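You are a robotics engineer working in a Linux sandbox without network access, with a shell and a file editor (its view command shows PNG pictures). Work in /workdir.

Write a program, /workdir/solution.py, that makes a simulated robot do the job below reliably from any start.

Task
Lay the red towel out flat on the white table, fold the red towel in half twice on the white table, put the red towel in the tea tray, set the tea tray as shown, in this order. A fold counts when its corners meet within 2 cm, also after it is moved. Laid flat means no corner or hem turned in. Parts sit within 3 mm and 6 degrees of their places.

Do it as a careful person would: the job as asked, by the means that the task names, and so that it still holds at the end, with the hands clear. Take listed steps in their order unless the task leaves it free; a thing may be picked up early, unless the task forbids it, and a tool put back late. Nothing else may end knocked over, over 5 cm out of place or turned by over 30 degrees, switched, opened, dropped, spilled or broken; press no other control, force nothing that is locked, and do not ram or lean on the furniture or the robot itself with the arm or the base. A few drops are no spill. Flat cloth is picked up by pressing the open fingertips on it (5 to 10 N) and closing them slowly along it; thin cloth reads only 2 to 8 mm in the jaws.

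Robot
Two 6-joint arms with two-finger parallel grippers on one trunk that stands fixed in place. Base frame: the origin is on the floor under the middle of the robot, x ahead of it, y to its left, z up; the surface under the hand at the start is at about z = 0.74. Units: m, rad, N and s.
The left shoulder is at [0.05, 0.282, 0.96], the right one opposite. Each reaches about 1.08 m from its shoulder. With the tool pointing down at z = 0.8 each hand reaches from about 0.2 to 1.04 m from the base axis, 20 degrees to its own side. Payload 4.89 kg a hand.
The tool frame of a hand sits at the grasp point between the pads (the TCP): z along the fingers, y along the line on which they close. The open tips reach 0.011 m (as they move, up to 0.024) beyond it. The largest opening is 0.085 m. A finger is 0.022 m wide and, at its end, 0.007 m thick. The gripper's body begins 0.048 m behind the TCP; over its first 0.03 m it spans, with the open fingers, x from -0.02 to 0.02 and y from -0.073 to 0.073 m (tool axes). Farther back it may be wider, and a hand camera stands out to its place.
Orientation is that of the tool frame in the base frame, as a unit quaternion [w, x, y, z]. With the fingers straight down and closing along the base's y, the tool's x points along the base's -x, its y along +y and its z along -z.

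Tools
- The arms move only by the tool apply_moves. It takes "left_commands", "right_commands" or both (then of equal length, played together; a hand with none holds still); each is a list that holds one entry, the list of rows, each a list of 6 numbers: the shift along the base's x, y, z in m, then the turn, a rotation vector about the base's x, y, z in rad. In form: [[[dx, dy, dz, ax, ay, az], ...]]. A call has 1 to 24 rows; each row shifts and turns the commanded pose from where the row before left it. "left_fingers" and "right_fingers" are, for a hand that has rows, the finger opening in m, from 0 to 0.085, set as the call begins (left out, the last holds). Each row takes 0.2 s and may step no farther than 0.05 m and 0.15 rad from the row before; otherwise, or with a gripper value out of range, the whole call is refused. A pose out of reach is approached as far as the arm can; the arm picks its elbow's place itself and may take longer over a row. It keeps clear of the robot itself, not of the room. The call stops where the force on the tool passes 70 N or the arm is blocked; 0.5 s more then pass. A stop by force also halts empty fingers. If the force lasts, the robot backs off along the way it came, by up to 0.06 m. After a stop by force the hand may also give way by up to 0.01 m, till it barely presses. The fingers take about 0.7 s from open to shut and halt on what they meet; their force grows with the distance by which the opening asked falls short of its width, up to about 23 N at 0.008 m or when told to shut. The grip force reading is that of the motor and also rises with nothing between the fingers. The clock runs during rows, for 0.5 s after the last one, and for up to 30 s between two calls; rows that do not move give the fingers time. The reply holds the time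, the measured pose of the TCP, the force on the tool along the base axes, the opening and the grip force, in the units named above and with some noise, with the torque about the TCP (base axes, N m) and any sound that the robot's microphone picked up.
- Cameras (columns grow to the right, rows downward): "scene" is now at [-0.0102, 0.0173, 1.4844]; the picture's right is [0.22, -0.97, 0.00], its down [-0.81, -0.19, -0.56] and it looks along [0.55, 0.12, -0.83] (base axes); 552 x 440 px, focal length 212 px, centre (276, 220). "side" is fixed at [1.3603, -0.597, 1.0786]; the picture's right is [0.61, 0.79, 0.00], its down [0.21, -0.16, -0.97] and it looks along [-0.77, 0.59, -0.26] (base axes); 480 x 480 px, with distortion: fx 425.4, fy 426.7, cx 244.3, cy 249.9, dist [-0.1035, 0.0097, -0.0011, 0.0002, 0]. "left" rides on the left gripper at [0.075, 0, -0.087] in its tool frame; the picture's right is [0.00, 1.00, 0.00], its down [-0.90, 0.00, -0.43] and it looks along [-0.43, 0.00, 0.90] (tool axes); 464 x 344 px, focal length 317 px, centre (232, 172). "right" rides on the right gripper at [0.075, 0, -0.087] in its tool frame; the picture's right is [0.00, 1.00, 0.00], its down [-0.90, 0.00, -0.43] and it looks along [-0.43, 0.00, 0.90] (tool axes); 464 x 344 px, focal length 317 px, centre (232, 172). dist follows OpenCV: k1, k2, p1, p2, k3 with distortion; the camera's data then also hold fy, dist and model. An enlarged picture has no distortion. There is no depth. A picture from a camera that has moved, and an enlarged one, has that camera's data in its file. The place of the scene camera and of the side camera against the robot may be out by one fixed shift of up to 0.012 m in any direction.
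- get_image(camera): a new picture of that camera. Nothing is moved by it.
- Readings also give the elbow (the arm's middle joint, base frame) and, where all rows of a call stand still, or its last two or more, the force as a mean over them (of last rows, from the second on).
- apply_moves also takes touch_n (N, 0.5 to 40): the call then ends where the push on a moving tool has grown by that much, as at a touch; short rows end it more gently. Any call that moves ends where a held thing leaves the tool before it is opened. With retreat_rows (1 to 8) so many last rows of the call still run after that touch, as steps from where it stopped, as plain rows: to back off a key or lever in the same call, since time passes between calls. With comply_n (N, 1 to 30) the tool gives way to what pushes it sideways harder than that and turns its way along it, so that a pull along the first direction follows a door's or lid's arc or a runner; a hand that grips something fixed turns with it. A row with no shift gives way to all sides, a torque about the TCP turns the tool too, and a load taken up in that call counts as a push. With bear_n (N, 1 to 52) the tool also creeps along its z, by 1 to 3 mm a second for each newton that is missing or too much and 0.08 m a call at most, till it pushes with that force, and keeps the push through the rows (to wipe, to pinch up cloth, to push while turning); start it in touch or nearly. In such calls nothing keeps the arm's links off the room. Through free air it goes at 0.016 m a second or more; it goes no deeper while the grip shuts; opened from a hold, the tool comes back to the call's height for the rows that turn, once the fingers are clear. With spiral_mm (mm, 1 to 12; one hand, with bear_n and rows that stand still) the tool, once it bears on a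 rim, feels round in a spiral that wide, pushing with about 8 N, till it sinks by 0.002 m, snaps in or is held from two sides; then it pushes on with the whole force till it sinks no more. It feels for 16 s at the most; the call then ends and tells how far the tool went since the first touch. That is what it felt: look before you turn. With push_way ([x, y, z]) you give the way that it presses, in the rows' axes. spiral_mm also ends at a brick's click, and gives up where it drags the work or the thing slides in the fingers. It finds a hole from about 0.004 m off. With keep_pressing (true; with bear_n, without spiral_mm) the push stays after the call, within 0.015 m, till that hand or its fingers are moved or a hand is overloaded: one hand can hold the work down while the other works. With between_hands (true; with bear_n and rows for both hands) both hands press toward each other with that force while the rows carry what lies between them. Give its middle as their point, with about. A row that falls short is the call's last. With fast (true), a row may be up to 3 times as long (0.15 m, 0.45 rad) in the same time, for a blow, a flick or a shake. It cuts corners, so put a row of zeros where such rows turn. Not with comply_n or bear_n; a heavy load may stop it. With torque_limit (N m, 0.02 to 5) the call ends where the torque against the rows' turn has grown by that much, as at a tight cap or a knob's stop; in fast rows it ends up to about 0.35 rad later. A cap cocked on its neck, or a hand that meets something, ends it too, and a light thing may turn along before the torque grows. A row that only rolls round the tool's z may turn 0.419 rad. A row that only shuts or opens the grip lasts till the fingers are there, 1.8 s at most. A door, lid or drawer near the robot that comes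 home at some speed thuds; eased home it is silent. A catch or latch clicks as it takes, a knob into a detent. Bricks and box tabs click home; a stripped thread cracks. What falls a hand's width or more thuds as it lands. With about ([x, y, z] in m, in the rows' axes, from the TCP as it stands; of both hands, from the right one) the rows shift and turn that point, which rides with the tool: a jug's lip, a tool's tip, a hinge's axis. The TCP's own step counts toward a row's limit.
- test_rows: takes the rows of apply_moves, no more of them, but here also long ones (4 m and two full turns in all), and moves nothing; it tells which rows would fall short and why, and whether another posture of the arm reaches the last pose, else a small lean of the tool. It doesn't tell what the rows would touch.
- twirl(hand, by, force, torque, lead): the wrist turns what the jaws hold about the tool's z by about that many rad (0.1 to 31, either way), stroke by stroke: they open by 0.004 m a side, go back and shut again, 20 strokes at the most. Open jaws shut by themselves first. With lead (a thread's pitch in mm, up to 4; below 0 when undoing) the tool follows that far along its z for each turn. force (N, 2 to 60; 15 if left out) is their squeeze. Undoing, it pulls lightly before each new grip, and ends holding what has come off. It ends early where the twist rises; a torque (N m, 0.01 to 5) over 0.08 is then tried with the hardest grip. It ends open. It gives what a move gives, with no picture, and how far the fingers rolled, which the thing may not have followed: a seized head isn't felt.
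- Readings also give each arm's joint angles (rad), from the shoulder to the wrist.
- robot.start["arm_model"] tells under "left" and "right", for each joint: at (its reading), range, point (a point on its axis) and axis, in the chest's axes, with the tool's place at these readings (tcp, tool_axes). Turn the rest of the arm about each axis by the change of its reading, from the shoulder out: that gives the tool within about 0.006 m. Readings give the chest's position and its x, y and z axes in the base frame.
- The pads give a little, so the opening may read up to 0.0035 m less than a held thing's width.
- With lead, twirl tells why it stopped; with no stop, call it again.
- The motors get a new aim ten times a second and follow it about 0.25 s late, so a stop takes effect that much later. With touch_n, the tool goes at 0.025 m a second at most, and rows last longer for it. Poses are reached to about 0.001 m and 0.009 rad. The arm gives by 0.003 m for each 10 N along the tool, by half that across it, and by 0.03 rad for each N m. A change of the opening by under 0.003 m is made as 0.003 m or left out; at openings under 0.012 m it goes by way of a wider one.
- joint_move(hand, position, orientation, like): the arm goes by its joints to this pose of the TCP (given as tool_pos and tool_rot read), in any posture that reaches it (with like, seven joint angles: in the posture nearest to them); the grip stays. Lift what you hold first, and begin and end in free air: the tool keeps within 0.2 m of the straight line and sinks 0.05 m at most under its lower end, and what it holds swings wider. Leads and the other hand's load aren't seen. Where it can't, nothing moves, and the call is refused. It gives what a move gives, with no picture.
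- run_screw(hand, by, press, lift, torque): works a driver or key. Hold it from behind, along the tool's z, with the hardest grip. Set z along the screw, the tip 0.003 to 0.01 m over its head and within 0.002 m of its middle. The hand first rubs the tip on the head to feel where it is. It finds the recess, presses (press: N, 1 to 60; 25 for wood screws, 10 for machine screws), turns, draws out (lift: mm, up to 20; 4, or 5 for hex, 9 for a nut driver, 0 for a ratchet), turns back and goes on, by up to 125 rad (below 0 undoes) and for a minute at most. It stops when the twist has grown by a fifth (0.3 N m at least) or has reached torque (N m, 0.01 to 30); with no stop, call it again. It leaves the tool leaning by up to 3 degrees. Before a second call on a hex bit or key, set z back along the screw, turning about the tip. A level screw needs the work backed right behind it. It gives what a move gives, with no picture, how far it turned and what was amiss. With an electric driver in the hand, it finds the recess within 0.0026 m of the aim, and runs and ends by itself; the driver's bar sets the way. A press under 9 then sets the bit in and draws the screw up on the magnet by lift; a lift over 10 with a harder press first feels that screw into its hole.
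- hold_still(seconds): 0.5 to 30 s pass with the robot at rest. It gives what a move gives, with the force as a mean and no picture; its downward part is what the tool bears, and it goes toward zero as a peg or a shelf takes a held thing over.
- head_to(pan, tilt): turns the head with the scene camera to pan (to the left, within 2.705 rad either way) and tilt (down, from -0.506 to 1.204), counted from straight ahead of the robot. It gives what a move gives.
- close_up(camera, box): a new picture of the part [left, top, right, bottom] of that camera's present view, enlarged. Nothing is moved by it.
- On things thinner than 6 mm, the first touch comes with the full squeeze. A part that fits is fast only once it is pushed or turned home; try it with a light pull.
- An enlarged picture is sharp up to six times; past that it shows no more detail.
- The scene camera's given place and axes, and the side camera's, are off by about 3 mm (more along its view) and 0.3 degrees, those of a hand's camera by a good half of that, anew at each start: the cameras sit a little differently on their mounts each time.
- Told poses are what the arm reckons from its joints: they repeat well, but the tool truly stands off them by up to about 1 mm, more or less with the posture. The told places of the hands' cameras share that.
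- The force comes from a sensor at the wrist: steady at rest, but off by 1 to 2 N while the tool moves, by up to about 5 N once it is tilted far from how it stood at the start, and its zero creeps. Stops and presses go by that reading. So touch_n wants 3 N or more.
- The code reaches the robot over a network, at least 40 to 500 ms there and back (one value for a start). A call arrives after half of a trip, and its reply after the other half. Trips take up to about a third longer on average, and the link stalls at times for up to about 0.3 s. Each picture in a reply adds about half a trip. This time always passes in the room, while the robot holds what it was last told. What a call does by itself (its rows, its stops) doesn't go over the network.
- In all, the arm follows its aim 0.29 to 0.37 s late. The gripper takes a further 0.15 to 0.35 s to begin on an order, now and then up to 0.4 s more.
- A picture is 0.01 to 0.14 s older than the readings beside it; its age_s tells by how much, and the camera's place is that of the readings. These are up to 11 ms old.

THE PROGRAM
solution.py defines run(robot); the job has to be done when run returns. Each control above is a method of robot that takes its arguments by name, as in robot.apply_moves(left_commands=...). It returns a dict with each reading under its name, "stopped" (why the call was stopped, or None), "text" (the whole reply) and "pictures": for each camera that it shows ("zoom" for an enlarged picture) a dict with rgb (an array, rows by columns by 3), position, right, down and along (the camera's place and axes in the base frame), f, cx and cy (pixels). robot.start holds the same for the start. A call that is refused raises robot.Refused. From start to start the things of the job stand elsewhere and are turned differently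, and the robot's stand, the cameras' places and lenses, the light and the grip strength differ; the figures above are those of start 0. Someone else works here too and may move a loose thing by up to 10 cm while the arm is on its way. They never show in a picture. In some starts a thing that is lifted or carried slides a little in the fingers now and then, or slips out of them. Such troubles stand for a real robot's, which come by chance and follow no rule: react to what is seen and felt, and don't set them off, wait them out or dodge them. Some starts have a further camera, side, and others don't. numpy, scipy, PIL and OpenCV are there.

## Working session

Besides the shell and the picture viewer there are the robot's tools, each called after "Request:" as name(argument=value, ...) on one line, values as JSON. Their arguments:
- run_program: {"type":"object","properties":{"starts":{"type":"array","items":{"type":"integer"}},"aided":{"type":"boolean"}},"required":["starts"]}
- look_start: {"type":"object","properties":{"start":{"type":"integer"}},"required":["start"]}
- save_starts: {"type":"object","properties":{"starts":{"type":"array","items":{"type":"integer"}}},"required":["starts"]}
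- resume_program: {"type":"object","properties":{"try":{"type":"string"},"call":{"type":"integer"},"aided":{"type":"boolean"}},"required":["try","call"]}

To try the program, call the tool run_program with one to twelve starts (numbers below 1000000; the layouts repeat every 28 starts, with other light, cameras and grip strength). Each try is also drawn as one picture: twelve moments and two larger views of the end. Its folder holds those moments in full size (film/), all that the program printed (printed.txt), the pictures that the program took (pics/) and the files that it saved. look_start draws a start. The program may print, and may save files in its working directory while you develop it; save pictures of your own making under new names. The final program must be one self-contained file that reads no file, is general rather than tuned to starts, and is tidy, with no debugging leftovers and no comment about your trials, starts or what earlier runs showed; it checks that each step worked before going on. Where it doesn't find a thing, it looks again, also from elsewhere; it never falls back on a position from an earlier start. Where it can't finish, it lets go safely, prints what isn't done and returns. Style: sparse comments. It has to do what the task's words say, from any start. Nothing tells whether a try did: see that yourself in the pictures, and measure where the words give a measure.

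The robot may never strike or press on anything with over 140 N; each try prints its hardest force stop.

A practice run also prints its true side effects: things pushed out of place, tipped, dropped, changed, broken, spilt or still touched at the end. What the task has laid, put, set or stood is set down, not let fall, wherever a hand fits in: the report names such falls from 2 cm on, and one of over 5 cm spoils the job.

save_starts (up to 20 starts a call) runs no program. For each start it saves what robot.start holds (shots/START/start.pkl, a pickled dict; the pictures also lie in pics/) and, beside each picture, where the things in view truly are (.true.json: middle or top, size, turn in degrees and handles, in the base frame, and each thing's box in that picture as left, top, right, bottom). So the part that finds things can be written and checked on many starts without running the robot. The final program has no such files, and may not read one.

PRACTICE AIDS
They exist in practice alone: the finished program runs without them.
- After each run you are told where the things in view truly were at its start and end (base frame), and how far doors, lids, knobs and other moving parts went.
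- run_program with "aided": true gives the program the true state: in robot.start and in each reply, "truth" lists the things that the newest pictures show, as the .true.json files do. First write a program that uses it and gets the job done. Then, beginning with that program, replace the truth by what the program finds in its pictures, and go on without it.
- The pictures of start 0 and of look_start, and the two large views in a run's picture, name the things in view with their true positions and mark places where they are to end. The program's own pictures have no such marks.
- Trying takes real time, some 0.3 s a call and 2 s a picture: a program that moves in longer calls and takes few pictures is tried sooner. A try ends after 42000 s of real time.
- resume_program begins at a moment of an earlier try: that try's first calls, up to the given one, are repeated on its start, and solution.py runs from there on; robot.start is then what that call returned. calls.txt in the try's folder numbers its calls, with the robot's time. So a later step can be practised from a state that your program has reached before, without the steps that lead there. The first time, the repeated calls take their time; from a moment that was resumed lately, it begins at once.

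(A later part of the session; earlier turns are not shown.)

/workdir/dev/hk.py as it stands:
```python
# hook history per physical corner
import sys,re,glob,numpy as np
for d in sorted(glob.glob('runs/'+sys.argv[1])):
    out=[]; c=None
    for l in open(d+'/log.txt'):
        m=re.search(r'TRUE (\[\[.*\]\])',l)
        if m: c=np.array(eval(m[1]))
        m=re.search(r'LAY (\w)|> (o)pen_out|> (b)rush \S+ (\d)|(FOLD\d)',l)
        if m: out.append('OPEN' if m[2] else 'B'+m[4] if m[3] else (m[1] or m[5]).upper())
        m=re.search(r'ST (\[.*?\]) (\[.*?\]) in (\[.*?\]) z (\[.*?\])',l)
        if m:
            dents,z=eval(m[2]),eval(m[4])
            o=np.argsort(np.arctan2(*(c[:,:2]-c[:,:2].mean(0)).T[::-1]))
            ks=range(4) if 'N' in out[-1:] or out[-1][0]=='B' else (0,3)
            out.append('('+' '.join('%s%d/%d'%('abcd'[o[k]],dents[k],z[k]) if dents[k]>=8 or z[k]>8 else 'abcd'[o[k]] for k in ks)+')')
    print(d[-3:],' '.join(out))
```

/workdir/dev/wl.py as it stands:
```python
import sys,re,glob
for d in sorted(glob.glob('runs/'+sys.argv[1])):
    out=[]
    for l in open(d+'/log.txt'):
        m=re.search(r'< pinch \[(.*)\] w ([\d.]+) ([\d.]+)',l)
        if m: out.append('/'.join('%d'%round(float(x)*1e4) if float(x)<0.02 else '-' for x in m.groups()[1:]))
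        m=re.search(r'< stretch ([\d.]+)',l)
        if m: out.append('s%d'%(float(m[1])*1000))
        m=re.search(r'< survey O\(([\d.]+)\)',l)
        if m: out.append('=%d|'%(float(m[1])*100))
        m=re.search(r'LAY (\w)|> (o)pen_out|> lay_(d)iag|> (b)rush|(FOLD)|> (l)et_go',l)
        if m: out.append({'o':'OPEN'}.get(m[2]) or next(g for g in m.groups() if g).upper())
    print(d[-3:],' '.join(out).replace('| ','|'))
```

Request:
run_program(starts=[172,173,174,175,176,178,179,180,181,182,183,185], aided=true)

```text
start 172: the program ran to its end; ended at 417 s after 170 calls; force stops 0; side effects: none; picture: runs/087_start172/film.png
truly, at the start (base frame, m): red towel middle [0.93, -0.049, 0.768], its own corners [[0.955, -0.044, 0.741], [1.036, -0.049, 0.741], [0.87, -0.022, 0.755], [0.772, -0.105, 0.743]], 17% lying open; white table top [0.87, 0.085, 0.74], turned 0.0 degrees; tea tray top [0.395, -0.138, 0.744], turned 0.0 degrees; glass holder middle [0.259, 0.127, 0.755], turned 7.0 degrees; gold-rimmed tea glass middle [0.287, 0.202, 0.78], turned -10.0 degrees; glass holder middle [0.34, 0.102, 0.755], turned -13.0 degrees; gold-rimmed tea glass middle [0.358, 0.189, 0.78], turned 3.0 degrees; glass holder middle [0.424, 0.106, 0.755], turned -176.0 degrees; gold-rimmed tea glass middle [0.435, 0.178, 0.78], turned -6.0 degrees; sugar shaker middle [0.518, 0.16, 0.772], turned -59.0 degrees; tea tray leaflet middle [0.44, 0.344, 0.873], turned 0.0 degrees; upholstery button middle [0.52, 0.5, 0.806], turned 90.0 degrees; button press lever middle [0.375, 0.582, 1.125], turned to -0.0 degrees (shut 0.0, open 80.0); button press ram middle [0.36, 0.55, 0.896], slid to 0.0 (shut 0.0, open 0.042); upholstery button middle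 [0.52, 0.545, 0.806], turned 90.0 degrees; fixings tray middle [0.66, 0.57, 0.82], turned 90.0 degrees
truly, at the end (base frame, m): red towel middle [0.811, -0.031, 0.743], its own corners [[0.872, 0.201, 0.741], [0.882, 0.197, 0.741], [0.884, -0.259, 0.745], [0.885, -0.256, 0.743]], 50% lying open; white table top [0.87, 0.085, 0.74], turned 0.0 degrees; tea tray top [0.395, -0.138, 0.744], turned 0.0 degrees; glass holder middle [0.259, 0.127, 0.755], turned 7.0 degrees; gold-rimmed tea glass middle [0.287, 0.202, 0.78], turned -10.0 degrees; glass holder middle [0.34, 0.102, 0.755], turned -13.0 degrees; gold-rimmed tea glass middle [0.358, 0.189, 0.78], turned 3.0 degrees; glass holder middle [0.424, 0.106, 0.755], turned -176.0 degrees; gold-rimmed tea glass middle [0.435, 0.178, 0.78], turned -6.0 degrees; sugar shaker middle [0.518, 0.16, 0.772], turned -59.0 degrees; tea tray leaflet middle [0.44, 0.344, 0.873], turned 0.0 degrees; button press lever middle [0.375, 0.582, 1.125], turned to -0.0 degrees (shut 0.0, open 80.0); upholstery button middle [0.52, 0.5, 0.806], turned 90.0 degrees; upholstery button middle [0.52, 0.545, 0.806], turned 90.0 degrees; button press ram middle [0.36, 0.55, 0.896], slid to 0.0 (shut 0.0, open 0.042); fixings tray middle [0.66, 0.57, 0.82], turned 90.0 degrees
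truly, parts that move: button press lever turns from 0 (shut) to 80 (open) degrees: -0 at the start, -0 to -0 on the way, -0 at the end; button press ram slides from 0 (shut) to 42 (open) mm: 0 at the start, 0 to 0 on the way, 0 at the end

start 173: the program ran to its end; ended at 364 s after 145 calls; force stops 0; side effects: none; picture: runs/087_start173/film.png
truly, at the start (base frame, m): red towel middle [0.93, -0.049, 0.768], its own corners [[0.955, -0.044, 0.741], [1.036, -0.049, 0.741], [0.87, -0.022, 0.755], [0.772, -0.105, 0.743]], 17% lying open; white table top [0.87, 0.085, 0.74], turned 0.0 degrees; tea tray top [0.395, -0.138, 0.744], turned 0.0 degrees; glass holder middle [0.269, 0.093, 0.755], turned 5.0 degrees; gold-rimmed tea glass middle [0.27, 0.175, 0.78], turned 3.0 degrees; glass holder middle [0.34, 0.094, 0.755], turned -6.0 degrees; gold-rimmed tea glass middle [0.337, 0.177, 0.78], turned 0.0 degrees; glass holder middle [0.439, 0.102, 0.755], turned 10.0 degrees; gold-rimmed tea glass middle [0.432, 0.18, 0.78], turned -2.0 degrees; sugar shaker middle [0.519, 0.156, 0.772], turned -8.0 degrees; hex nut middle [0.686, 0.509, 0.809], turned 93.0 degrees; hex nut middle [0.641, 0.511, 0.809], turned 89.0 degrees; hex nut middle [0.64, 0.544, 0.809], turned 90.0 degrees; hex nut middle [0.686, 0.545, 0.809], turned 92.0 degrees; fixings tray middle [0.66, 0.57, 0.82], turned 90.0 degrees; upholstery button middle [0.52, 0.5, 0.806], turned 90.0 degrees
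truly, at the end (base frame, m): red towel middle [0.813, -0.034, 0.742], its own corners [[0.887, -0.264, 0.742], [0.883, -0.263, 0.741], [0.886, 0.194, 0.741], [0.888, 0.192, 0.741]], 51% lying open; white table top [0.87, 0.085, 0.74], turned 0.0 degrees; tea tray top [0.395, -0.138, 0.744], turned 0.0 degrees; glass holder middle [0.269, 0.093, 0.755], turned 5.0 degrees; gold-rimmed tea glass middle [0.27, 0.175, 0.78], turned 3.0 degrees; glass holder middle [0.34, 0.094, 0.755], turned -6.0 degrees; gold-rimmed tea glass middle [0.337, 0.177, 0.78], turned 0.0 degrees; glass holder middle [0.439, 0.102, 0.755], turned 10.0 degrees; gold-rimmed tea glass middle [0.432, 0.18, 0.78], turned -2.0 degrees; sugar shaker middle [0.519, 0.156, 0.772], turned -8.0 degrees
truly, parts that move: button press lever turns from 0 (shut) to 80 (open) degrees: -0 at the start, -0 to -0 on the way, -0 at the end

start 174: the program ran to its end; ended at 505 s after 170 calls; force stops 0; side effects: tt towel is still touched; picture: runs/087_start174/film.png
truly, at the start (base frame, m): red towel middle [0.93, -0.099, 0.768], its own corners [[0.955, -0.094, 0.741], [1.036, -0.099, 0.741], [0.87, -0.072, 0.755], [0.772, -0.155, 0.743]], 17% lying open; white table top [0.87, 0.035, 0.74], turned 0.0 degrees; tea tray top [0.395, -0.188, 0.744], turned 0.0 degrees; glass holder middle [0.245, 0.059, 0.755], turned -5.0 degrees; gold-rimmed tea glass middle [0.253, 0.128, 0.78], turned -179.0 degrees; glass holder middle [0.334, 0.047, 0.755], turned -3.0 degrees; gold-rimmed tea glass middle [0.345, 0.126, 0.78], turned 7.0 degrees; glass holder middle [0.539, 0.046, 0.755], turned 118.0 degrees; gold-rimmed tea glass middle [0.43, 0.078, 0.78], turned 7.0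 degrees; sugar shaker middle [0.542, 0.131, 0.772], turned 49.0 degrees; tea tray leaflet middle [0.439, 0.297, 0.873], turned -1.0 degrees; tea tray middle [0.395, -0.145, 0.752], turned 0.0 degrees; button press lever middle [0.375, 0.532, 1.125], turned to -0.0 degrees (shut 0.0, open 80.0); button press ram middle [0.36, 0.5, 0.896], slid to 0.0 (shut 0.0, open 0.042); upholstery button middle [0.52, 0.45, 0.806], turned 90.0 degrees; upholstery button middle [0.52, 0.495, 0.806], turned 90.0 degrees
truly, at the end (base frame, m): red towel middle [0.896, -0.06, 0.742], its own corners [[0.752, 0.165, 0.741], [0.99, 0.151, 0.743], [1.008, -0.27, 0.772], [0.744, -0.286, 0.741]], 86% lying open; white table top [0.87, 0.035, 0.74], turned 0.0 degrees; tea tray top [0.395, -0.188, 0.744], turned 0.0 degrees; glass holder middle [0.245, 0.059, 0.755], turned -5.0 degrees; gold-rimmed tea glass middle [0.253, 0.128, 0.78], turned -179.0 degrees; glass holder middle [0.334, 0.047, 0.755], turned -3.0 degrees; gold-rimmed tea glass middle [0.345, 0.126, 0.78], turned 7.0 degrees; glass holder middle [0.539, 0.046, 0.755], turned 118.0 degrees; gold-rimmed tea glass middle [0.43, 0.078, 0.78], turned 7.0 degrees; sugar shaker middle [0.542, 0.131, 0.772], turned 49.0 degrees; tea tray leaflet middle [0.439, 0.297, 0.873], turned -1.0 degrees; hex nut middle [0.64, 0.493, 0.809], turned 90.0 degrees; fixings tray middle [0.66, 0.52, 0.82], turned 90.0 degrees; tea tray middle [0.395, -0.145, 0.752], turned 0.0 degrees; upholstery button middle [0.52, 0.45, 0.806], turned 90.0 degrees; hex nut middle [0.641, 0.532, 0.809], turned 91.0 degrees
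truly, parts that move: button press lever turns from 0 (shut) to 80 (open) degrees: -0 at the start, -0 to -0 on the way, -0 at the end; button press ram slides from 0 (shut) to 42 (open) mm: 0 at the start, 0 to 0 on the way, 0 at the end

start 175: the program ran to its end; ended at 233 s after 90 calls; force stops 0; side effects: none; picture: runs/087_start175/film.png
truly, at the start (base frame, m): red towel middle [0.93, -0.049, 0.768], its own corners [[0.955, -0.044, 0.741], [1.036, -0.049, 0.741], [0.87, -0.022, 0.755], [0.772, -0.105, 0.743]], 17% lying open; white table top [0.87, 0.085, 0.74], turned 0.0 degrees; tea tray top [0.395, -0.138, 0.744], turned 0.0 degrees; glass holder middle [0.27, 0.108, 0.755], turned -5.0 degrees; gold-rimmed tea glass middle [0.291, 0.201, 0.78], turned 174.0 degrees; glass holder middle [0.357, 0.097, 0.755], turned -4.0 degrees; gold-rimmed tea glass middle [0.365, 0.189, 0.78], turned -7.0 degrees; glass holder middle [0.575, 0.187, 0.755], turned -59.0 degrees; gold-rimmed tea glass middle [0.446, 0.154, 0.78], turned 138.0 degrees; sugar shaker middle [0.541, 0.106, 0.772], turned 3.0 degrees; tea tray leaflet middle [0.44, 0.344, 0.873], turned 0.0 degrees; tea tray middle [0.395, -0.095, 0.752], turned 0.0 degrees; upholstery button middle [0.52, 0.5, 0.806], turned 90.0 degrees; button press lever middle [0.375, 0.582, 1.125], turned to -0.0 degrees (shut 0.0, open 80.0); upholstery button middle [0.52, 0.545, 0.806], turned 90.0 degrees; hex nut middle [0.64, 0.543, 0.809], turned 90.0 degrees
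truly, at the end (base frame, m): red towel middle [0.814, -0.032, 0.742], its own corners [[0.888, 0.192, 0.742], [0.886, 0.199, 0.741], [0.886, -0.26, 0.741], [0.886, -0.255, 0.751]], 50% lying open; white table top [0.87, 0.085, 0.74], turned 0.0 degrees; tea tray top [0.395, -0.138, 0.744], turned 0.0 degrees; glass holder middle [0.27, 0.108, 0.755], turned -5.0 degrees; gold-rimmed tea glass middle [0.291, 0.201, 0.78], turned 174.0 degrees; glass holder middle [0.357, 0.097, 0.755], turned -4.0 degrees; gold-rimmed tea glass middle [0.365, 0.189, 0.78], turned -7.0 degrees; glass holder middle [0.575, 0.187, 0.755], turned -59.0 degrees; gold-rimmed tea glass middle [0.446, 0.154, 0.78], turned 138.0 degrees; sugar shaker middle [0.541, 0.106, 0.772], turned 3.0 degrees
truly, parts that move: button press lever turns from 0 (shut) to 80 (open) degrees: -0 at the start, -0 to -0 on the way, -0 at the end; button press ram slides from 0 (shut) to 42 (open) mm: 0 at the start, 0 to 0 on the way, 0 at the end

start 176: the program ran to its end; ended at 418 s after 170 calls; force stops 0; side effects: none; picture: runs/087_start176/film.png
truly, at the start (base frame, m): red towel middle [0.93, -0.049, 0.768], its own corners [[0.955, -0.044, 0.741], [1.036, -0.049, 0.741], [0.87, -0.022, 0.755], [0.772, -0.105, 0.743]], 17% lying open; white table top [0.87, 0.085, 0.74], turned 0.0 degrees; tea tray top [0.395, -0.138, 0.744], turned 0.0 degrees; glass holder middle [0.256, 0.097, 0.755], turned 16.0 degrees; gold-rimmed tea glass middle [0.291, 0.177, 0.78], turned 1.0 degrees; glass holder middle [0.357, 0.107, 0.755], turned -4.0 degrees; gold-rimmed tea glass middle [0.367, 0.192, 0.78], turned -4.0 degrees; glass holder middle [0.442, 0.114, 0.755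], turned 164.0 degrees; gold-rimmed tea glass middle [0.506, 0.193, 0.78], turned 142.0 degrees; sugar shaker middle [0.605, 0.191, 0.772], turned 1.0 degrees; tea tray leaflet middle [0.44, 0.344, 0.873], turned 0.0 degrees; upholstery button middle [0.52, 0.5, 0.806], turned 90.0 degrees; hex nut middle [0.64, 0.544, 0.809], turned 90.0 degrees; upholstery button middle [0.52, 0.545, 0.806], turned 90.0 degrees; fixings tray middle [0.66, 0.57, 0.82], turned 90.0 degrees; button press ram middle [0.36, 0.55, 0.896], slid to 0.0 (shut 0.0, open 0.042)
truly, at the end (base frame, m): red towel middle [0.897, -0.004, 0.743], its own corners [[0.97, 0.188, 0.758], [0.794, 0.183, 0.742], [0.746, -0.227, 0.741], [0.995, -0.224, 0.743]], 81% lying open; white table top [0.87, 0.085, 0.74], turned 0.0 degrees; tea tray top [0.395, -0.138, 0.744], turned 0.0 degrees; glass holder middle [0.256, 0.097, 0.755], turned 16.0 degrees; gold-rimmed tea glass middle [0.291, 0.177, 0.78], turned 1.0 degrees; glass holder middle [0.357, 0.107, 0.755], turned -4.0 degrees; gold-rimmed tea glass middle [0.367, 0.192, 0.78], turned -4.0 degrees; glass holder middle [0.442, 0.114, 0.755], turned 164.0 degrees; gold-rimmed tea glass middle [0.506, 0.193, 0.78], turned 142.0 degrees; sugar shaker middle [0.605, 0.191, 0.772], turned 1.0 degrees; purple t-shirt middle [1.346, -0.089, 0.79], its own corners (two of the hem, then the upper outer ends) [[1.304, 0.07, 0.788], [1.396, 0.068, 0.789], [1.447, -0.036, 0.789], [1.246, -0.031, 0.789]], the middle of its top edge [1.35, 0.094, 0.781], 29% lying open; folded purple t-shirt middle [1.341, -0.073, 0.769], turned 1.0 degrees; folded purple t-shirt middle [1.348, -0.055, 0.749], turned -1.0 degrees
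truly, parts that move: button press ram slides from 0 (shut) to 42 (open) mm: 0 at the start, 0 to 0 on the way, 0 at the end; button press lever turns from 0 (shut) to 80 (open) degrees: -0 at the start, -0 to -0 on the way, -0 at the end

start 178: the program ran to its end; ended at 473 s after 170 calls; force stops 0; side effects: tt towel is still touched; picture: runs/087_start178/film.png
truly, at the start (base frame, m): red towel middle [0.93, -0.049, 0.768], its own corners [[0.955, -0.044, 0.741], [1.036, -0.049, 0.741], [0.87, -0.022, 0.755], [0.772, -0.105, 0.743]], 17% lying open; white table top [0.87, 0.085, 0.74], turned 0.0 degrees; tea tray top [0.395, -0.138, 0.744], turned 0.0 degrees; glass holder middle [0.25, 0.093, 0.755], turned -97.0 degrees; gold-rimmed tea glass middle [0.286, 0.192, 0.78], turned 6.0 degrees; glass holder middle [0.572, 0.199, 0.755], turned 175.0 degrees; gold-rimmed tea glass middle [0.368, 0.174, 0.78], turned -4.0 degrees; glass holder middle [0.414, 0.103, 0.755], turned 84.0 degrees; gold-rimmed tea glass middle [0.449, 0.189, 0.78], turned -167.0 degrees; sugar shaker middle [0.511, 0.105, 0.772], turned 17.0 degrees; hex nut middle [0.686, 0.508, 0.809], turned 93.0 degrees; hex nut middle [0.642, 0.51, 0.809], turned 89.0 degrees; hex nut middle [0.686, 0.545, 0.809], turned 92.0 degrees; hex nut middle [0.64, 0.543, 0.809], turned 90.0 degrees; fixings tray middle [0.66, 0.57, 0.82], turned 90.0 degrees; hex nut middle [0.685, 0.58, 0.809], turned 92.0 degrees
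truly, at the end (base frame, m): red towel middle [0.987, -0.055, 0.751], its own corners [[1.091, -0.071, 0.742], [1.006, -0.087, 0.747], [0.834, 0.033, 0.741], [1.034, 0.161, 0.743]], 42% lying open; white table top [0.87, 0.085, 0.74], turned 0.0 degrees; tea tray top [0.395, -0.138, 0.744], turned 0.0 degrees; glass holder middle [0.25, 0.093, 0.755], turned -97.0 degrees; gold-rimmed tea glass middle [0.286, 0.192, 0.78], turned 6.0 degrees; glass holder middle [0.572, 0.199, 0.755], turned 175.0 degrees; gold-rimmed tea glass middle [0.368, 0.174, 0.78], turned -4.0 degrees; glass holder middle [0.414, 0.103, 0.755], turned 84.0 degrees; gold-rimmed tea glass middle [0.449, 0.189, 0.78], turned -167.0 degrees; sugar shaker middle [0.511, 0.105, 0.772], turned 17.0 degrees; folded purple t-shirt middle [1.341, -0.073, 0.769], turned 1.0 degrees; purple t-shirt middle [1.346, -0.089, 0.79], its own corners (two of the hem, then the upper outer ends) [[1.304, 0.069, 0.788], [1.396, 0.067, 0.789], [1.447, -0.036, 0.789], [1.246, -0.032, 0.789]], the middle of its top edge [1.35, 0.094, 0.781], 29% lying open; folded purple t-shirt middle [1.348, -0.055, 0.749], turned -1.0 degrees
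truly, parts that move: button press lever turns from 0 (shut) to 80 (open) degrees: -0 at the start, -0 to -0 on the way, -0 at the end
Trying again: the towel slipped out of the fingers

start 179: the program ran to its end; ended at 459 s after 170 calls; force stops 0; side effects: none; picture: runs/087_start179/film.png
truly, at the start (base frame, m): red towel middle [0.93, -0.049, 0.768], its own corners [[0.955, -0.044, 0.741], [1.036, -0.049, 0.741], [0.87, -0.022, 0.755], [0.772, -0.105, 0.743]], 17% lying open; white table top [0.87, 0.085, 0.74], turned 0.0 degrees; tea tray top [0.395, -0.138, 0.744], turned 0.0 degrees; glass holder middle [0.287, 0.117, 0.755], turned 0.0 degrees; gold-rimmed tea glass middle [0.27, 0.189, 0.78], turned -77.0 degrees; glass holder middle [0.364, 0.109, 0.755], turned 3.0 degrees; gold-rimmed tea glass middle [0.353, 0.197, 0.78], turned -13.0 degrees; glass holder middle [0.5, 0.114, 0.755], turned 93.0 degrees; gold-rimmed tea glass middle [0.553, 0.189, 0.78], turned 125.0 degrees; sugar shaker middle [0.461, 0.191, 0.772], turned -102.0 degrees; tea tray leaflet middle [0.44, 0.344, 0.873], turned 0.0 degrees; upholstery button middle [0.52, 0.5, 0.806], turned 90.0 degrees; button press lever middle [0.375, 0.582, 1.125], turned to -0.0 degrees (shut 0.0, open 80.0); button press ram middle [0.36, 0.55, 0.896], slid to 0.0 (shut 0.0, open 0.042); upholstery button middle [0.52, 0.545, 0.806], turned 90.0 degrees; hex nut middle [0.64, 0.543, 0.809], turned 90.0 degrees
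truly, at the end (base frame, m): red towel middle [0.981, -0.036, 0.751], its own corners [[1.052, -0.231, 0.76], [1.045, -0.136, 0.754], [0.941, 0.178, 0.741], [0.868, 0.098, 0.747]], 29% lying open; white table top [0.87, 0.085, 0.74], turned 0.0 degrees; tea tray top [0.395, -0.138, 0.744], turned 0.0 degrees; glass holder middle [0.287, 0.117, 0.755], turned 0.0 degrees; gold-rimmed tea glass middle [0.27, 0.189, 0.78], turned -77.0 degrees; glass holder middle [0.364, 0.109, 0.755], turned 3.0 degrees; gold-rimmed tea glass middle [0.353, 0.197, 0.78], turned -13.0 degrees; glass holder middle [0.5, 0.114, 0.755], turned 93.0 degrees; gold-rimmed tea glass middle [0.553, 0.189, 0.78], turned 125.0 degrees; sugar shaker middle [0.461, 0.191, 0.772], turned -102.0 degrees; tea tray leaflet middle [0.44, 0.344, 0.873], turned 0.0 degrees; button press lever middle [0.375, 0.582, 1.125], turned to -0.0 degrees (shut 0.0, open 80.0); upholstery button middle [0.52, 0.5, 0.806], turned 90.0 degrees; hex nut middle [0.64, 0.543, 0.809], turned 90.0 degrees; upholstery button middle [0.52, 0.545, 0.806], turned 90.0 degrees; button press ram middle [0.36, 0.55, 0.896], slid to 0.0 (shut 0.0, open 0.042)
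truly, parts that move: button press lever turns from 0 (shut) to 80 (open) degrees: -0 at the start, -0 to -0 on the way, -0 at the end; button press ram slides from 0 (shut) to 42 (open) mm: 0 at the start, 0 to 0 on the way, 0 at the end

start 180: the program ran to its end; ended at 459 s after 170 calls; force stops 0; side effects: none; picture: runs/087_start180/film.png
truly, at the start (base frame, m): red towel middle [0.93, -0.099, 0.768], its own corners [[0.955, -0.094, 0.741], [1.036, -0.099, 0.741], [0.87, -0.072, 0.755], [0.772, -0.155, 0.743]], 17% lying open; white table top [0.87, 0.035, 0.74], turned 0.0 degrees; tea tray top [0.395, -0.188, 0.744], turned 0.0 degrees; glass holder middle [0.242, 0.051, 0.755], turned 78.0 degrees; gold-rimmed tea glass middle [0.261, 0.148, 0.78], turned -17.0 degrees; glass holder middle [0.343, 0.086, 0.755], turned -70.0 degrees; gold-rimmed tea glass middle [0.367, 0.158, 0.78], turned -1.0 degrees; glass holder middle [0.442, 0.068, 0.755], turned 8.0 degrees; gold-rimmed tea glass middle [0.454, 0.14, 0.78], turned 0.0 degrees; sugar shaker middle [0.544, 0.121, 0.772], turned 66.0 degrees; hex nut middle [0.686, 0.495, 0.809], turned 92.0 degrees; hex nut middle [0.64, 0.493, 0.809], turned 90.0 degrees; fixings tray middle [0.66, 0.52, 0.82], turned 90.0 degrees; upholstery button middle [0.52, 0.45, 0.806], turned 90.0 degrees; hex nut middle [0.641, 0.532, 0.809], turned 91.0 degrees; tea tray leaflet middle [0.44, 0.299, 0.873], turned -1.0 degrees
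truly, at the end (base frame, m): red towel middle [0.815, -0.083, 0.742], its own corners [[0.886, 0.145, 0.747], [0.887, 0.145, 0.743], [0.885, -0.313, 0.741], [0.888, -0.309, 0.745]], 51% lying open; white table top [0.87, 0.035, 0.74], turned 0.0 degrees; tea tray top [0.395, -0.188, 0.744], turned 0.0 degrees; glass holder middle [0.242, 0.051, 0.755], turned 78.0 degrees; gold-rimmed tea glass middle [0.261, 0.148, 0.78], turned -17.0 degrees; glass holder middle [0.343, 0.086, 0.755], turned -70.0 degrees; gold-rimmed tea glass middle [0.367, 0.158, 0.78], turned -1.0 degrees; glass holder middle [0.442, 0.068, 0.755], turned 8.0 degrees; gold-rimmed tea glass middle [0.454, 0.14, 0.78], turned 0.0 degrees; sugar shaker middle [0.544, 0.121, 0.772], turned 66.0 degrees; tea tray leaflet middle [0.44, 0.299, 0.873], turned -1.0 degrees; button press lever middle [0.375, 0.532, 1.125], turned to -0.0 degrees (shut 0.0, open 80.0); upholstery button middle [0.52, 0.45, 0.806], turned 90.0 degrees; hex nut middle [0.64, 0.493, 0.809], turned 90.0 degrees; upholstery button middle [0.52, 0.495, 0.806], turned 90.0 degrees; fixings tray middle [0.66, 0.52, 0.82], turned 90.0 degrees
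truly, parts that move: button press lever turns from 0 (shut) to 80 (open) degrees: -0 at the start, -0 to -0 on the way, -0 at the end

start 181: the program ran to its end; ended at 475 s after 170 calls; force stops 0; side effects: tt towel is still touched; picture: runs/087_start181/film.png
truly, at the start (base frame, m): red towel middle [0.93, -0.049, 0.768], its own corners [[0.955, -0.044, 0.741], [1.036, -0.049, 0.741], [0.87, -0.022, 0.755], [0.772, -0.105, 0.743]], 17% lying open; white table top [0.87, 0.085, 0.74], turned 0.0 degrees; tea tray top [0.395, -0.138, 0.744], turned 0.0 degrees; glass holder middle [0.251, 0.107, 0.755], turned -54.0 degrees; gold-rimmed tea glass middle [0.283, 0.194, 0.78], turned -10.0 degrees; glass holder middle [0.359, 0.112, 0.755], turned -24.0 degrees; gold-rimmed tea glass middle [0.401, 0.202, 0.78], turned -12.0 degrees; glass holder middle [0.448, 0.113, 0.755], turned -8.0 degrees; gold-rimmed tea glass middle [0.5, 0.198, 0.78], turned -124.0 degrees; sugar shaker middle [0.534, 0.112, 0.772], turned -7.0 degrees; tea tray leaflet middle [0.44, 0.344, 0.873], turned 0.0 degrees; tea tray middle [0.395, -0.095, 0.752], turned 0.0 degrees; upholstery button middle [0.52, 0.5, 0.806], turned 90.0 degrees; button press lever middle [0.375, 0.582, 1.125], turned to -0.0 degrees (shut 0.0, open 80.0); button press ram middle [0.36, 0.55, 0.896], slid to 0.0 (shut 0.0, open 0.042); upholstery button middle [0.52, 0.545, 0.806], turned 90.0 degrees
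truly, at the end (base frame, m): red towel middle [0.845, -0.027, 0.745], its own corners [[0.729, -0.261, 0.742], [0.994, -0.245, 0.741], [0.996, 0.204, 0.741], [0.715, 0.191, 0.741]], 87% lying open; white table top [0.87, 0.085, 0.74], turned 0.0 degrees; tea tray top [0.395, -0.138, 0.744], turned 0.0 degrees; glass holder middle [0.251, 0.107, 0.755], turned -54.0 degrees; gold-rimmed tea glass middle [0.283, 0.194, 0.78], turned -10.0 degrees; glass holder middle [0.359, 0.112, 0.755], turned -24.0 degrees; gold-rimmed tea glass middle [0.401, 0.202, 0.78], turned -12.0 degrees; glass holder middle [0.448, 0.113, 0.755], turned -8.0 degrees; gold-rimmed tea glass middle [0.5, 0.198, 0.78], turned -124.0 degrees; sugar shaker middle [0.534, 0.112, 0.772], turned -7.0 degrees; tea tray leaflet middle [0.44, 0.344, 0.873], turned 0.0 degrees; tea tray middle [0.395, -0.095, 0.752], turned 0.0 degrees; upholstery button middle [0.52, 0.5, 0.806], turned 90.0 degrees; fixings tray middle [0.66, 0.57, 0.82], turned 90.0 degrees; upholstery button middle [0.52, 0.545, 0.806], turned 90.0 degrees
truly, parts that move: button press lever turns from 0 (shut) to 80 (open) degrees: -0 at the start, -0 to -0 on the way, -0 at the end; button press ram slides from 0 (shut) to 42 (open) mm: 0 at the start, 0 to 0 on the way, 0 at the end
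Looking again: the table is not in sight

start 182: the program ran to its end; ended at 405 s after 170 calls; force stops 0; side effects: none; picture: runs/087_start182/film.png
truly, at the start (base frame, m): red towel middle [0.93, -0.049, 0.768], its own corners [[0.955, -0.044, 0.741], [1.036, -0.049, 0.741], [0.87, -0.022, 0.755], [0.772, -0.105, 0.743]], 17% lying open; white table top [0.87, 0.085, 0.74], turned 0.0 degrees; tea tray top [0.395, -0.138, 0.744], turned 0.0 degrees; glass holder middle [0.264, 0.096, 0.755], turned 17.0 degrees; gold-rimmed tea glass middle [0.468, 0.099, 0.78], turned 77.0 degrees; glass holder middle [0.34, 0.101, 0.755], turned -13.0 degrees; gold-rimmed tea glass middle [0.351, 0.189, 0.78], turned 18.0 degrees; glass holder middle [0.538, 0.182, 0.755], turned -140.0 degrees; gold-rimmed tea glass middle [0.44, 0.192, 0.78], turned 0.0 degrees; sugar shaker middle [0.272, 0.189, 0.772], turned 78.0 degrees; tea tray leaflet middle [0.44, 0.344, 0.873], turned 0.0 degrees; upholstery button middle [0.52, 0.545, 0.806], turned 90.0 degrees; fixings tray middle [0.66, 0.57, 0.82], turned 90.0 degrees; hex nut middle [0.641, 0.582, 0.809], turned 91.0 degrees; upholstery button middle [0.52, 0.59, 0.806], turned 90.0 degrees; button press ram middle [0.36, 0.55, 0.896], slid to 0.0 (shut 0.0, open 0.042)
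truly, at the end (base frame, m): red towel middle [0.836, -0.032, 0.741], its own corners [[0.678, 0.195, 0.748], [0.986, 0.19, 0.752], [0.995, -0.258, 0.741], [0.681, -0.259, 0.741]], 100% lying open; white table top [0.87, 0.085, 0.74], turned 0.0 degrees; tea tray top [0.395, -0.138, 0.744], turned 0.0 degrees; glass holder middle [0.264, 0.096, 0.755], turned 17.0 degrees; gold-rimmed tea glass middle [0.468, 0.099, 0.78], turned 77.0 degrees; glass holder middle [0.34, 0.101, 0.755], turned -13.0 degrees; gold-rimmed tea glass middle [0.351, 0.189, 0.78], turned 18.0 degrees; glass holder middle [0.538, 0.182, 0.755], turned -140.0 degrees; gold-rimmed tea glass middle [0.44, 0.192, 0.78], turned 0.0 degrees; sugar shaker middle [0.272, 0.189, 0.772], turned 78.0 degrees; tea tray leaflet middle [0.44, 0.344, 0.873], turned 0.0 degrees; upholstery button middle [0.52, 0.545, 0.806], turned 90.0 degrees; button press ram middle [0.36, 0.55, 0.896], slid to 0.0 (shut 0.0, open 0.042); fixings tray middle [0.66, 0.57, 0.82], turned 90.0 degrees; hex nut middle [0.641, 0.582, 0.809], turned 91.0 degrees
truly, parts that move: button press ram slides from 0 (shut) to 42 (open) mm: 0 at the start, 0 to 0 on the way, 0 at the end

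start 183: the program ran to its end; ended at 190 s after 80 calls; force stops 0; side effects: none; picture: runs/087_start183/film.png
truly, at the start (base frame, m): red towel middle [0.93, -0.049, 0.768], its own corners [[0.955, -0.044, 0.741], [1.036, -0.049, 0.741], [0.87, -0.022, 0.755], [0.772, -0.105, 0.743]], 17% lying open; white table top [0.87, 0.085, 0.74], turned 0.0 degrees; tea tray top [0.395, -0.138, 0.744], turned 0.0 degrees; glass holder middle [0.244, 0.095, 0.755], turned 1.0 degrees; gold-rimmed tea glass middle [0.28, 0.195, 0.78], turned -160.0 degrees; glass holder middle [0.362, 0.095, 0.755], turned -7.0 degrees; gold-rimmed tea glass middle [0.37, 0.183, 0.78], turned -26.0 degrees; glass holder middle [0.439, 0.097, 0.755], turned -12.0 degrees; gold-rimmed tea glass middle [0.492, 0.19, 0.78], turned 51.0 degrees; sugar shaker middle [0.514, 0.102, 0.772], turned -5.0 degrees; tea tray leaflet middle [0.44, 0.344, 0.873], turned 0.0 degrees; upholstery button middle [0.52, 0.5, 0.806], turned 90.0 degrees; upholstery button middle [0.52, 0.545, 0.806], turned 90.0 degrees; button press ram middle [0.36, 0.55, 0.896], slid to 0.0 (shut 0.0, open 0.042); button press lever middle [0.375, 0.582, 1.125], turned to -0.0 degrees (shut 0.0, open 80.0); fixings tray middle [0.66, 0.57, 0.82], turned 90.0 degrees
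truly, at the end (base frame, m): red towel middle [0.815, -0.035, 0.743], its own corners [[0.887, 0.188, 0.743], [0.884, 0.195, 0.741], [0.886, -0.263, 0.741], [0.883, -0.261, 0.754]], 51% lying open; white table top [0.87, 0.085, 0.74], turned 0.0 degrees; tea tray top [0.395, -0.138, 0.744], turned 0.0 degrees; glass holder middle [0.244, 0.095, 0.755], turned 1.0 degrees; gold-rimmed tea glass middle [0.28, 0.195, 0.78], turned -160.0 degrees; glass holder middle [0.362, 0.095, 0.755], turned -7.0 degrees; gold-rimmed tea glass middle [0.37, 0.183, 0.78], turned -26.0 degrees; glass holder middle [0.439, 0.097, 0.755], turned -12.0 degrees; gold-rimmed tea glass middle [0.492, 0.19, 0.78], turned 51.0 degrees; sugar shaker middle [0.514, 0.102, 0.772], turned -5.0 degrees
truly, parts that move: button press ram slides from 0 (shut) to 42 (open) mm: 0 at the start, 0 to 0 on the way, 0 at the end; button press lever turns from 0 (shut) to 80 (open) degrees: -0 at the start, -0 to -0 on the way, -0 at the end

start 185: the program ran to its end; ended at 419 s after 162 calls; force stops 0; side effects: none; picture: runs/087_start185/film.png
truly, at the start (base frame, m): red towel middle [0.93, -0.099, 0.768], its own corners [[0.955, -0.094, 0.741], [1.036, -0.099, 0.741], [0.87, -0.072, 0.755], [0.772, -0.155, 0.743]], 17% lying open; white table top [0.87, 0.035, 0.74], turned 0.0 degrees; tea tray top [0.395, -0.188, 0.744], turned 0.0 degrees; glass holder middle [0.256, 0.053, 0.755], turned -4.0 degrees; gold-rimmed tea glass middle [0.28, 0.132, 0.78], turned -14.0 degrees; glass holder middle [0.343, 0.052, 0.755], turned -3.0 degrees; gold-rimmed tea glass middle [0.395, 0.134, 0.78], turned -36.0 degrees; glass holder middle [0.503, 0.129,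 0.755], turned -72.0 degrees; gold-rimmed tea glass middle [0.591, 0.137, 0.78], turned 113.0 degrees; sugar shaker middle [0.468, 0.046, 0.772], turned -7.0 degrees; tea tray leaflet middle [0.436, 0.303, 0.873], turned -1.0 degrees; tea tray middle [0.395, -0.145, 0.752], turned 0.0 degrees; upholstery button middle [0.52, 0.45, 0.806], turned 90.0 degrees; button press lever middle [0.375, 0.532, 1.125], turned to -0.0 degrees (shut 0.0, open 80.0); button press ram middle [0.36, 0.5, 0.896], slid to 0.0 (shut 0.0, open 0.042); upholstery button middle [0.52, 0.495, 0.806], turned 90.0 degrees
truly, at the end (base frame, m): red towel middle [0.813, -0.082, 0.743], its own corners [[0.884, 0.146, 0.742], [0.881, 0.137, 0.758], [0.889, -0.31, 0.744], [0.884, -0.311, 0.743]], 51% lying open; white table top [0.87, 0.035, 0.74], turned 0.0 degrees; tea tray top [0.395, -0.188, 0.744], turned 0.0 degrees; glass holder middle [0.256, 0.053, 0.755], turned -4.0 degrees; gold-rimmed tea glass middle [0.28, 0.132, 0.78], turned -14.0 degrees; glass holder middle [0.343, 0.052, 0.755], turned -3.0 degrees; gold-rimmed tea glass middle [0.395, 0.134, 0.78], turned -36.0 degrees; glass holder middle [0.503, 0.129, 0.755], turned -72.0 degrees; gold-rimmed tea glass middle [0.591, 0.137, 0.78], turned 113.0 degrees; sugar shaker middle [0.468, 0.046, 0.772], turned -7.0 degrees
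truly, parts that move: button press lever turns from 0 (shut) to 80 (open) degrees: -0 at the start, -0 to -0 on the way, -0 at the end; button press ram slides from 0 (shut) to 42 (open) mm: 0 at the start, 0 to 0 on the way, 0 at the end
```

```bash
cd /workdir; python3 dev/wl.py '087*'; python3 dev/hk.py '087*'; grep -h FOLD1 runs/087*/log.txt | sed -E 's/.*sides/sides/' | cut -c1-110
```

```text
172 =19|=19|OPEN -/48 =37|F 39/28 s402 =49|O 37/16 37/28 s336 =61|F 39/23 s343 =68|OPEN -/21 21/21 D s439 32/21 D s439 O 28/21 s392 =86|O 23/28 s392 =87|N 21/23 s405 =101|21/28
173 =19|=19|OPEN -/42 =34|OPEN -/46 23/34 D s362 30/34 D s215 23/34 D s382 =34|O 19/30 s336 =69|O 15/23 76/23 s406 =88|N 23/23 s412 =104|19/27 FOLD
174 =19|=19|OPEN -/64 =39|OPEN -/29 35/24 D s336 24/24 D s352 32/24 D s346 =47|OPEN -/72 =33|OPEN -/32 =33|OPEN -/35 32/32 D s400 F 24/32 s392 =96|O 24/24 s391 =91|B =91|N
175 =19|=19|OPEN -/36 24/33 D s432 F 24/33 s355 =90|B =91|N 24/24 s413 =105|21/24 FOLD
176 =19|=19|OPEN -/80 =35|F 28/32 s425 =61|O 80/28 s391 =85|O 38/28 s383 =85|B =81|O 21/28 s370 =75|O 35/24 s379 =77|O 24/24 s372 =76|O 24/32 s384 =89|O 21/24 s352 =83|O 38/24 s377
178 =19|=19|OPEN -/48 =36|OPEN -/27 =42|OPEN -/24 41/24 D s379 F 20/24 L =28|OPEN -/88 =36|O 27/48 s325 =32|OPEN -/27 =30|O 41/32 s367 =32|OPEN -/0 -/20 =33|O 24/41 s327 =45|F 24/24
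179 =19|=19|OPEN -/41 =45|OPEN -/41 =28|OPEN -/20 =36|OPEN -/15 -/20 12/20 20/20 D s333 O 27/20 s378 =44|O 32/24 s410 =56|O 24/24 s355 =43|OPEN -/36 =40|O 71/48 s362 =29|OPEN -/15
180 =20|=20|OPEN -/64 =34|OPEN -/64 =32|OPEN -/20 35/15 D s378 O 59/15 s423 =62|O 33/24 s403 =56|OPEN -/24 24/24 D s440 24/24 D s439 O 24/24 s394 =92|N 24/24 s413 =107|20/29
181 =20|=20|OPEN -/20 =34|OPEN -/40 =28|OPEN -/23 26/23 D s358 F 23/23 s344 =74|O 26/36 s323 =67|OPEN -/17 -/26 23/26 D s431 F 23/26 s378 =97|O 23/26 s414 =92|B =90|N 23/23 s423
182 =19|=19|OPEN -/48 =33|OPEN -/25 =35|OPEN -/36 28/36 D s355 F 25/25 s408 =88|B =88|O 28/25 s369 =86|B =88|O 20/25 s406 =88|B =88|N 25/28 s409 =101|B =101|
183 =19|=19|OPEN -/36 20/36 D s418 F 28/36 s371 =92|N 24/24 s424 =105|20/24 FOLD
185 =19|=19|OPEN -/27 =33|OPEN -/64 =32|OPEN -/48 =29|OPEN -/16 -/20 20/20 D s430 F 27/20 s347 =97|O 24/24 s393 =89|N 20/24 s411 =102|B =102|24/24 FOLD
172 OPEN F O F OPEN O (c8/1 b) O (d7/14 a) N (d c b a)
173 OPEN OPEN O O (b c) N (b a d c) FOLD1
174 OPEN OPEN OPEN OPEN OPEN F (c b24/1) O (d8/1 a8/1) B3 (d8/1 c7/32 b10/3 a8/1) N
175 OPEN F (c b9/1) B3 (c d a8/1 b8/1) N (c d3/9 a b) FOLD1
176 OPEN F O (d a) O (c b22/1) B3 (c d a4/10 b37/8) O O O O (c b43/1) O (d a) O
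178 OPEN OPEN OPEN F OPEN O OPEN O OPEN O F
179 OPEN OPEN OPEN OPEN O O O OPEN O OPEN
180 OPEN OPEN OPEN O O OPEN O (c b) N (c d a b)
181 OPEN OPEN OPEN F O OPEN F (b6/10 c10/16) O (a8/1 d) B0 (a b7/18 c7/20 d) N
182 OPEN OPEN OPEN F (d10/1 a) B0 (d9/1 c11/1 b14/2 a) O (c b25/1) B3 (c d11/3 a22/25 b18/1) O (d a9/20) B3 (d c b11/2 a4/14) N (d c b13/12 a) B2
183 OPEN F (c b) N (c d2/11 a b) FOLD1
185 OPEN OPEN OPEN OPEN F (c b26/1) O (d a) N (d c b11/18 a) B2 (d c b3/15 a) FOLD1
sides [155.0, 456.0, 157.0, 455.0] dents [2.0, 2.0, 3.0, 0.0] top 0.751 D 456 457 4 2 458 455 (887,-264,2) (88
sides [155.0, 453.0, 154.0, 450.0] dents [2.0, 5.0, 3.0, 2.0] top 0.752 D 447 459 7 11 452 454 (888,192,2) (88
sides [159.0, 459.0, 152.0, 457.0] dents [1.0, 7.0, 4.0, 1.0] top 0.754 D 449 458 7 13 451 456 (887,188,3) (88
sides [152.0, 451.0, 152.0, 452.0] dents [3.0, 2.0, 8.0, 4.0] top 0.758 D 457 447 18 5 456 448 (884,146,2) (88
```

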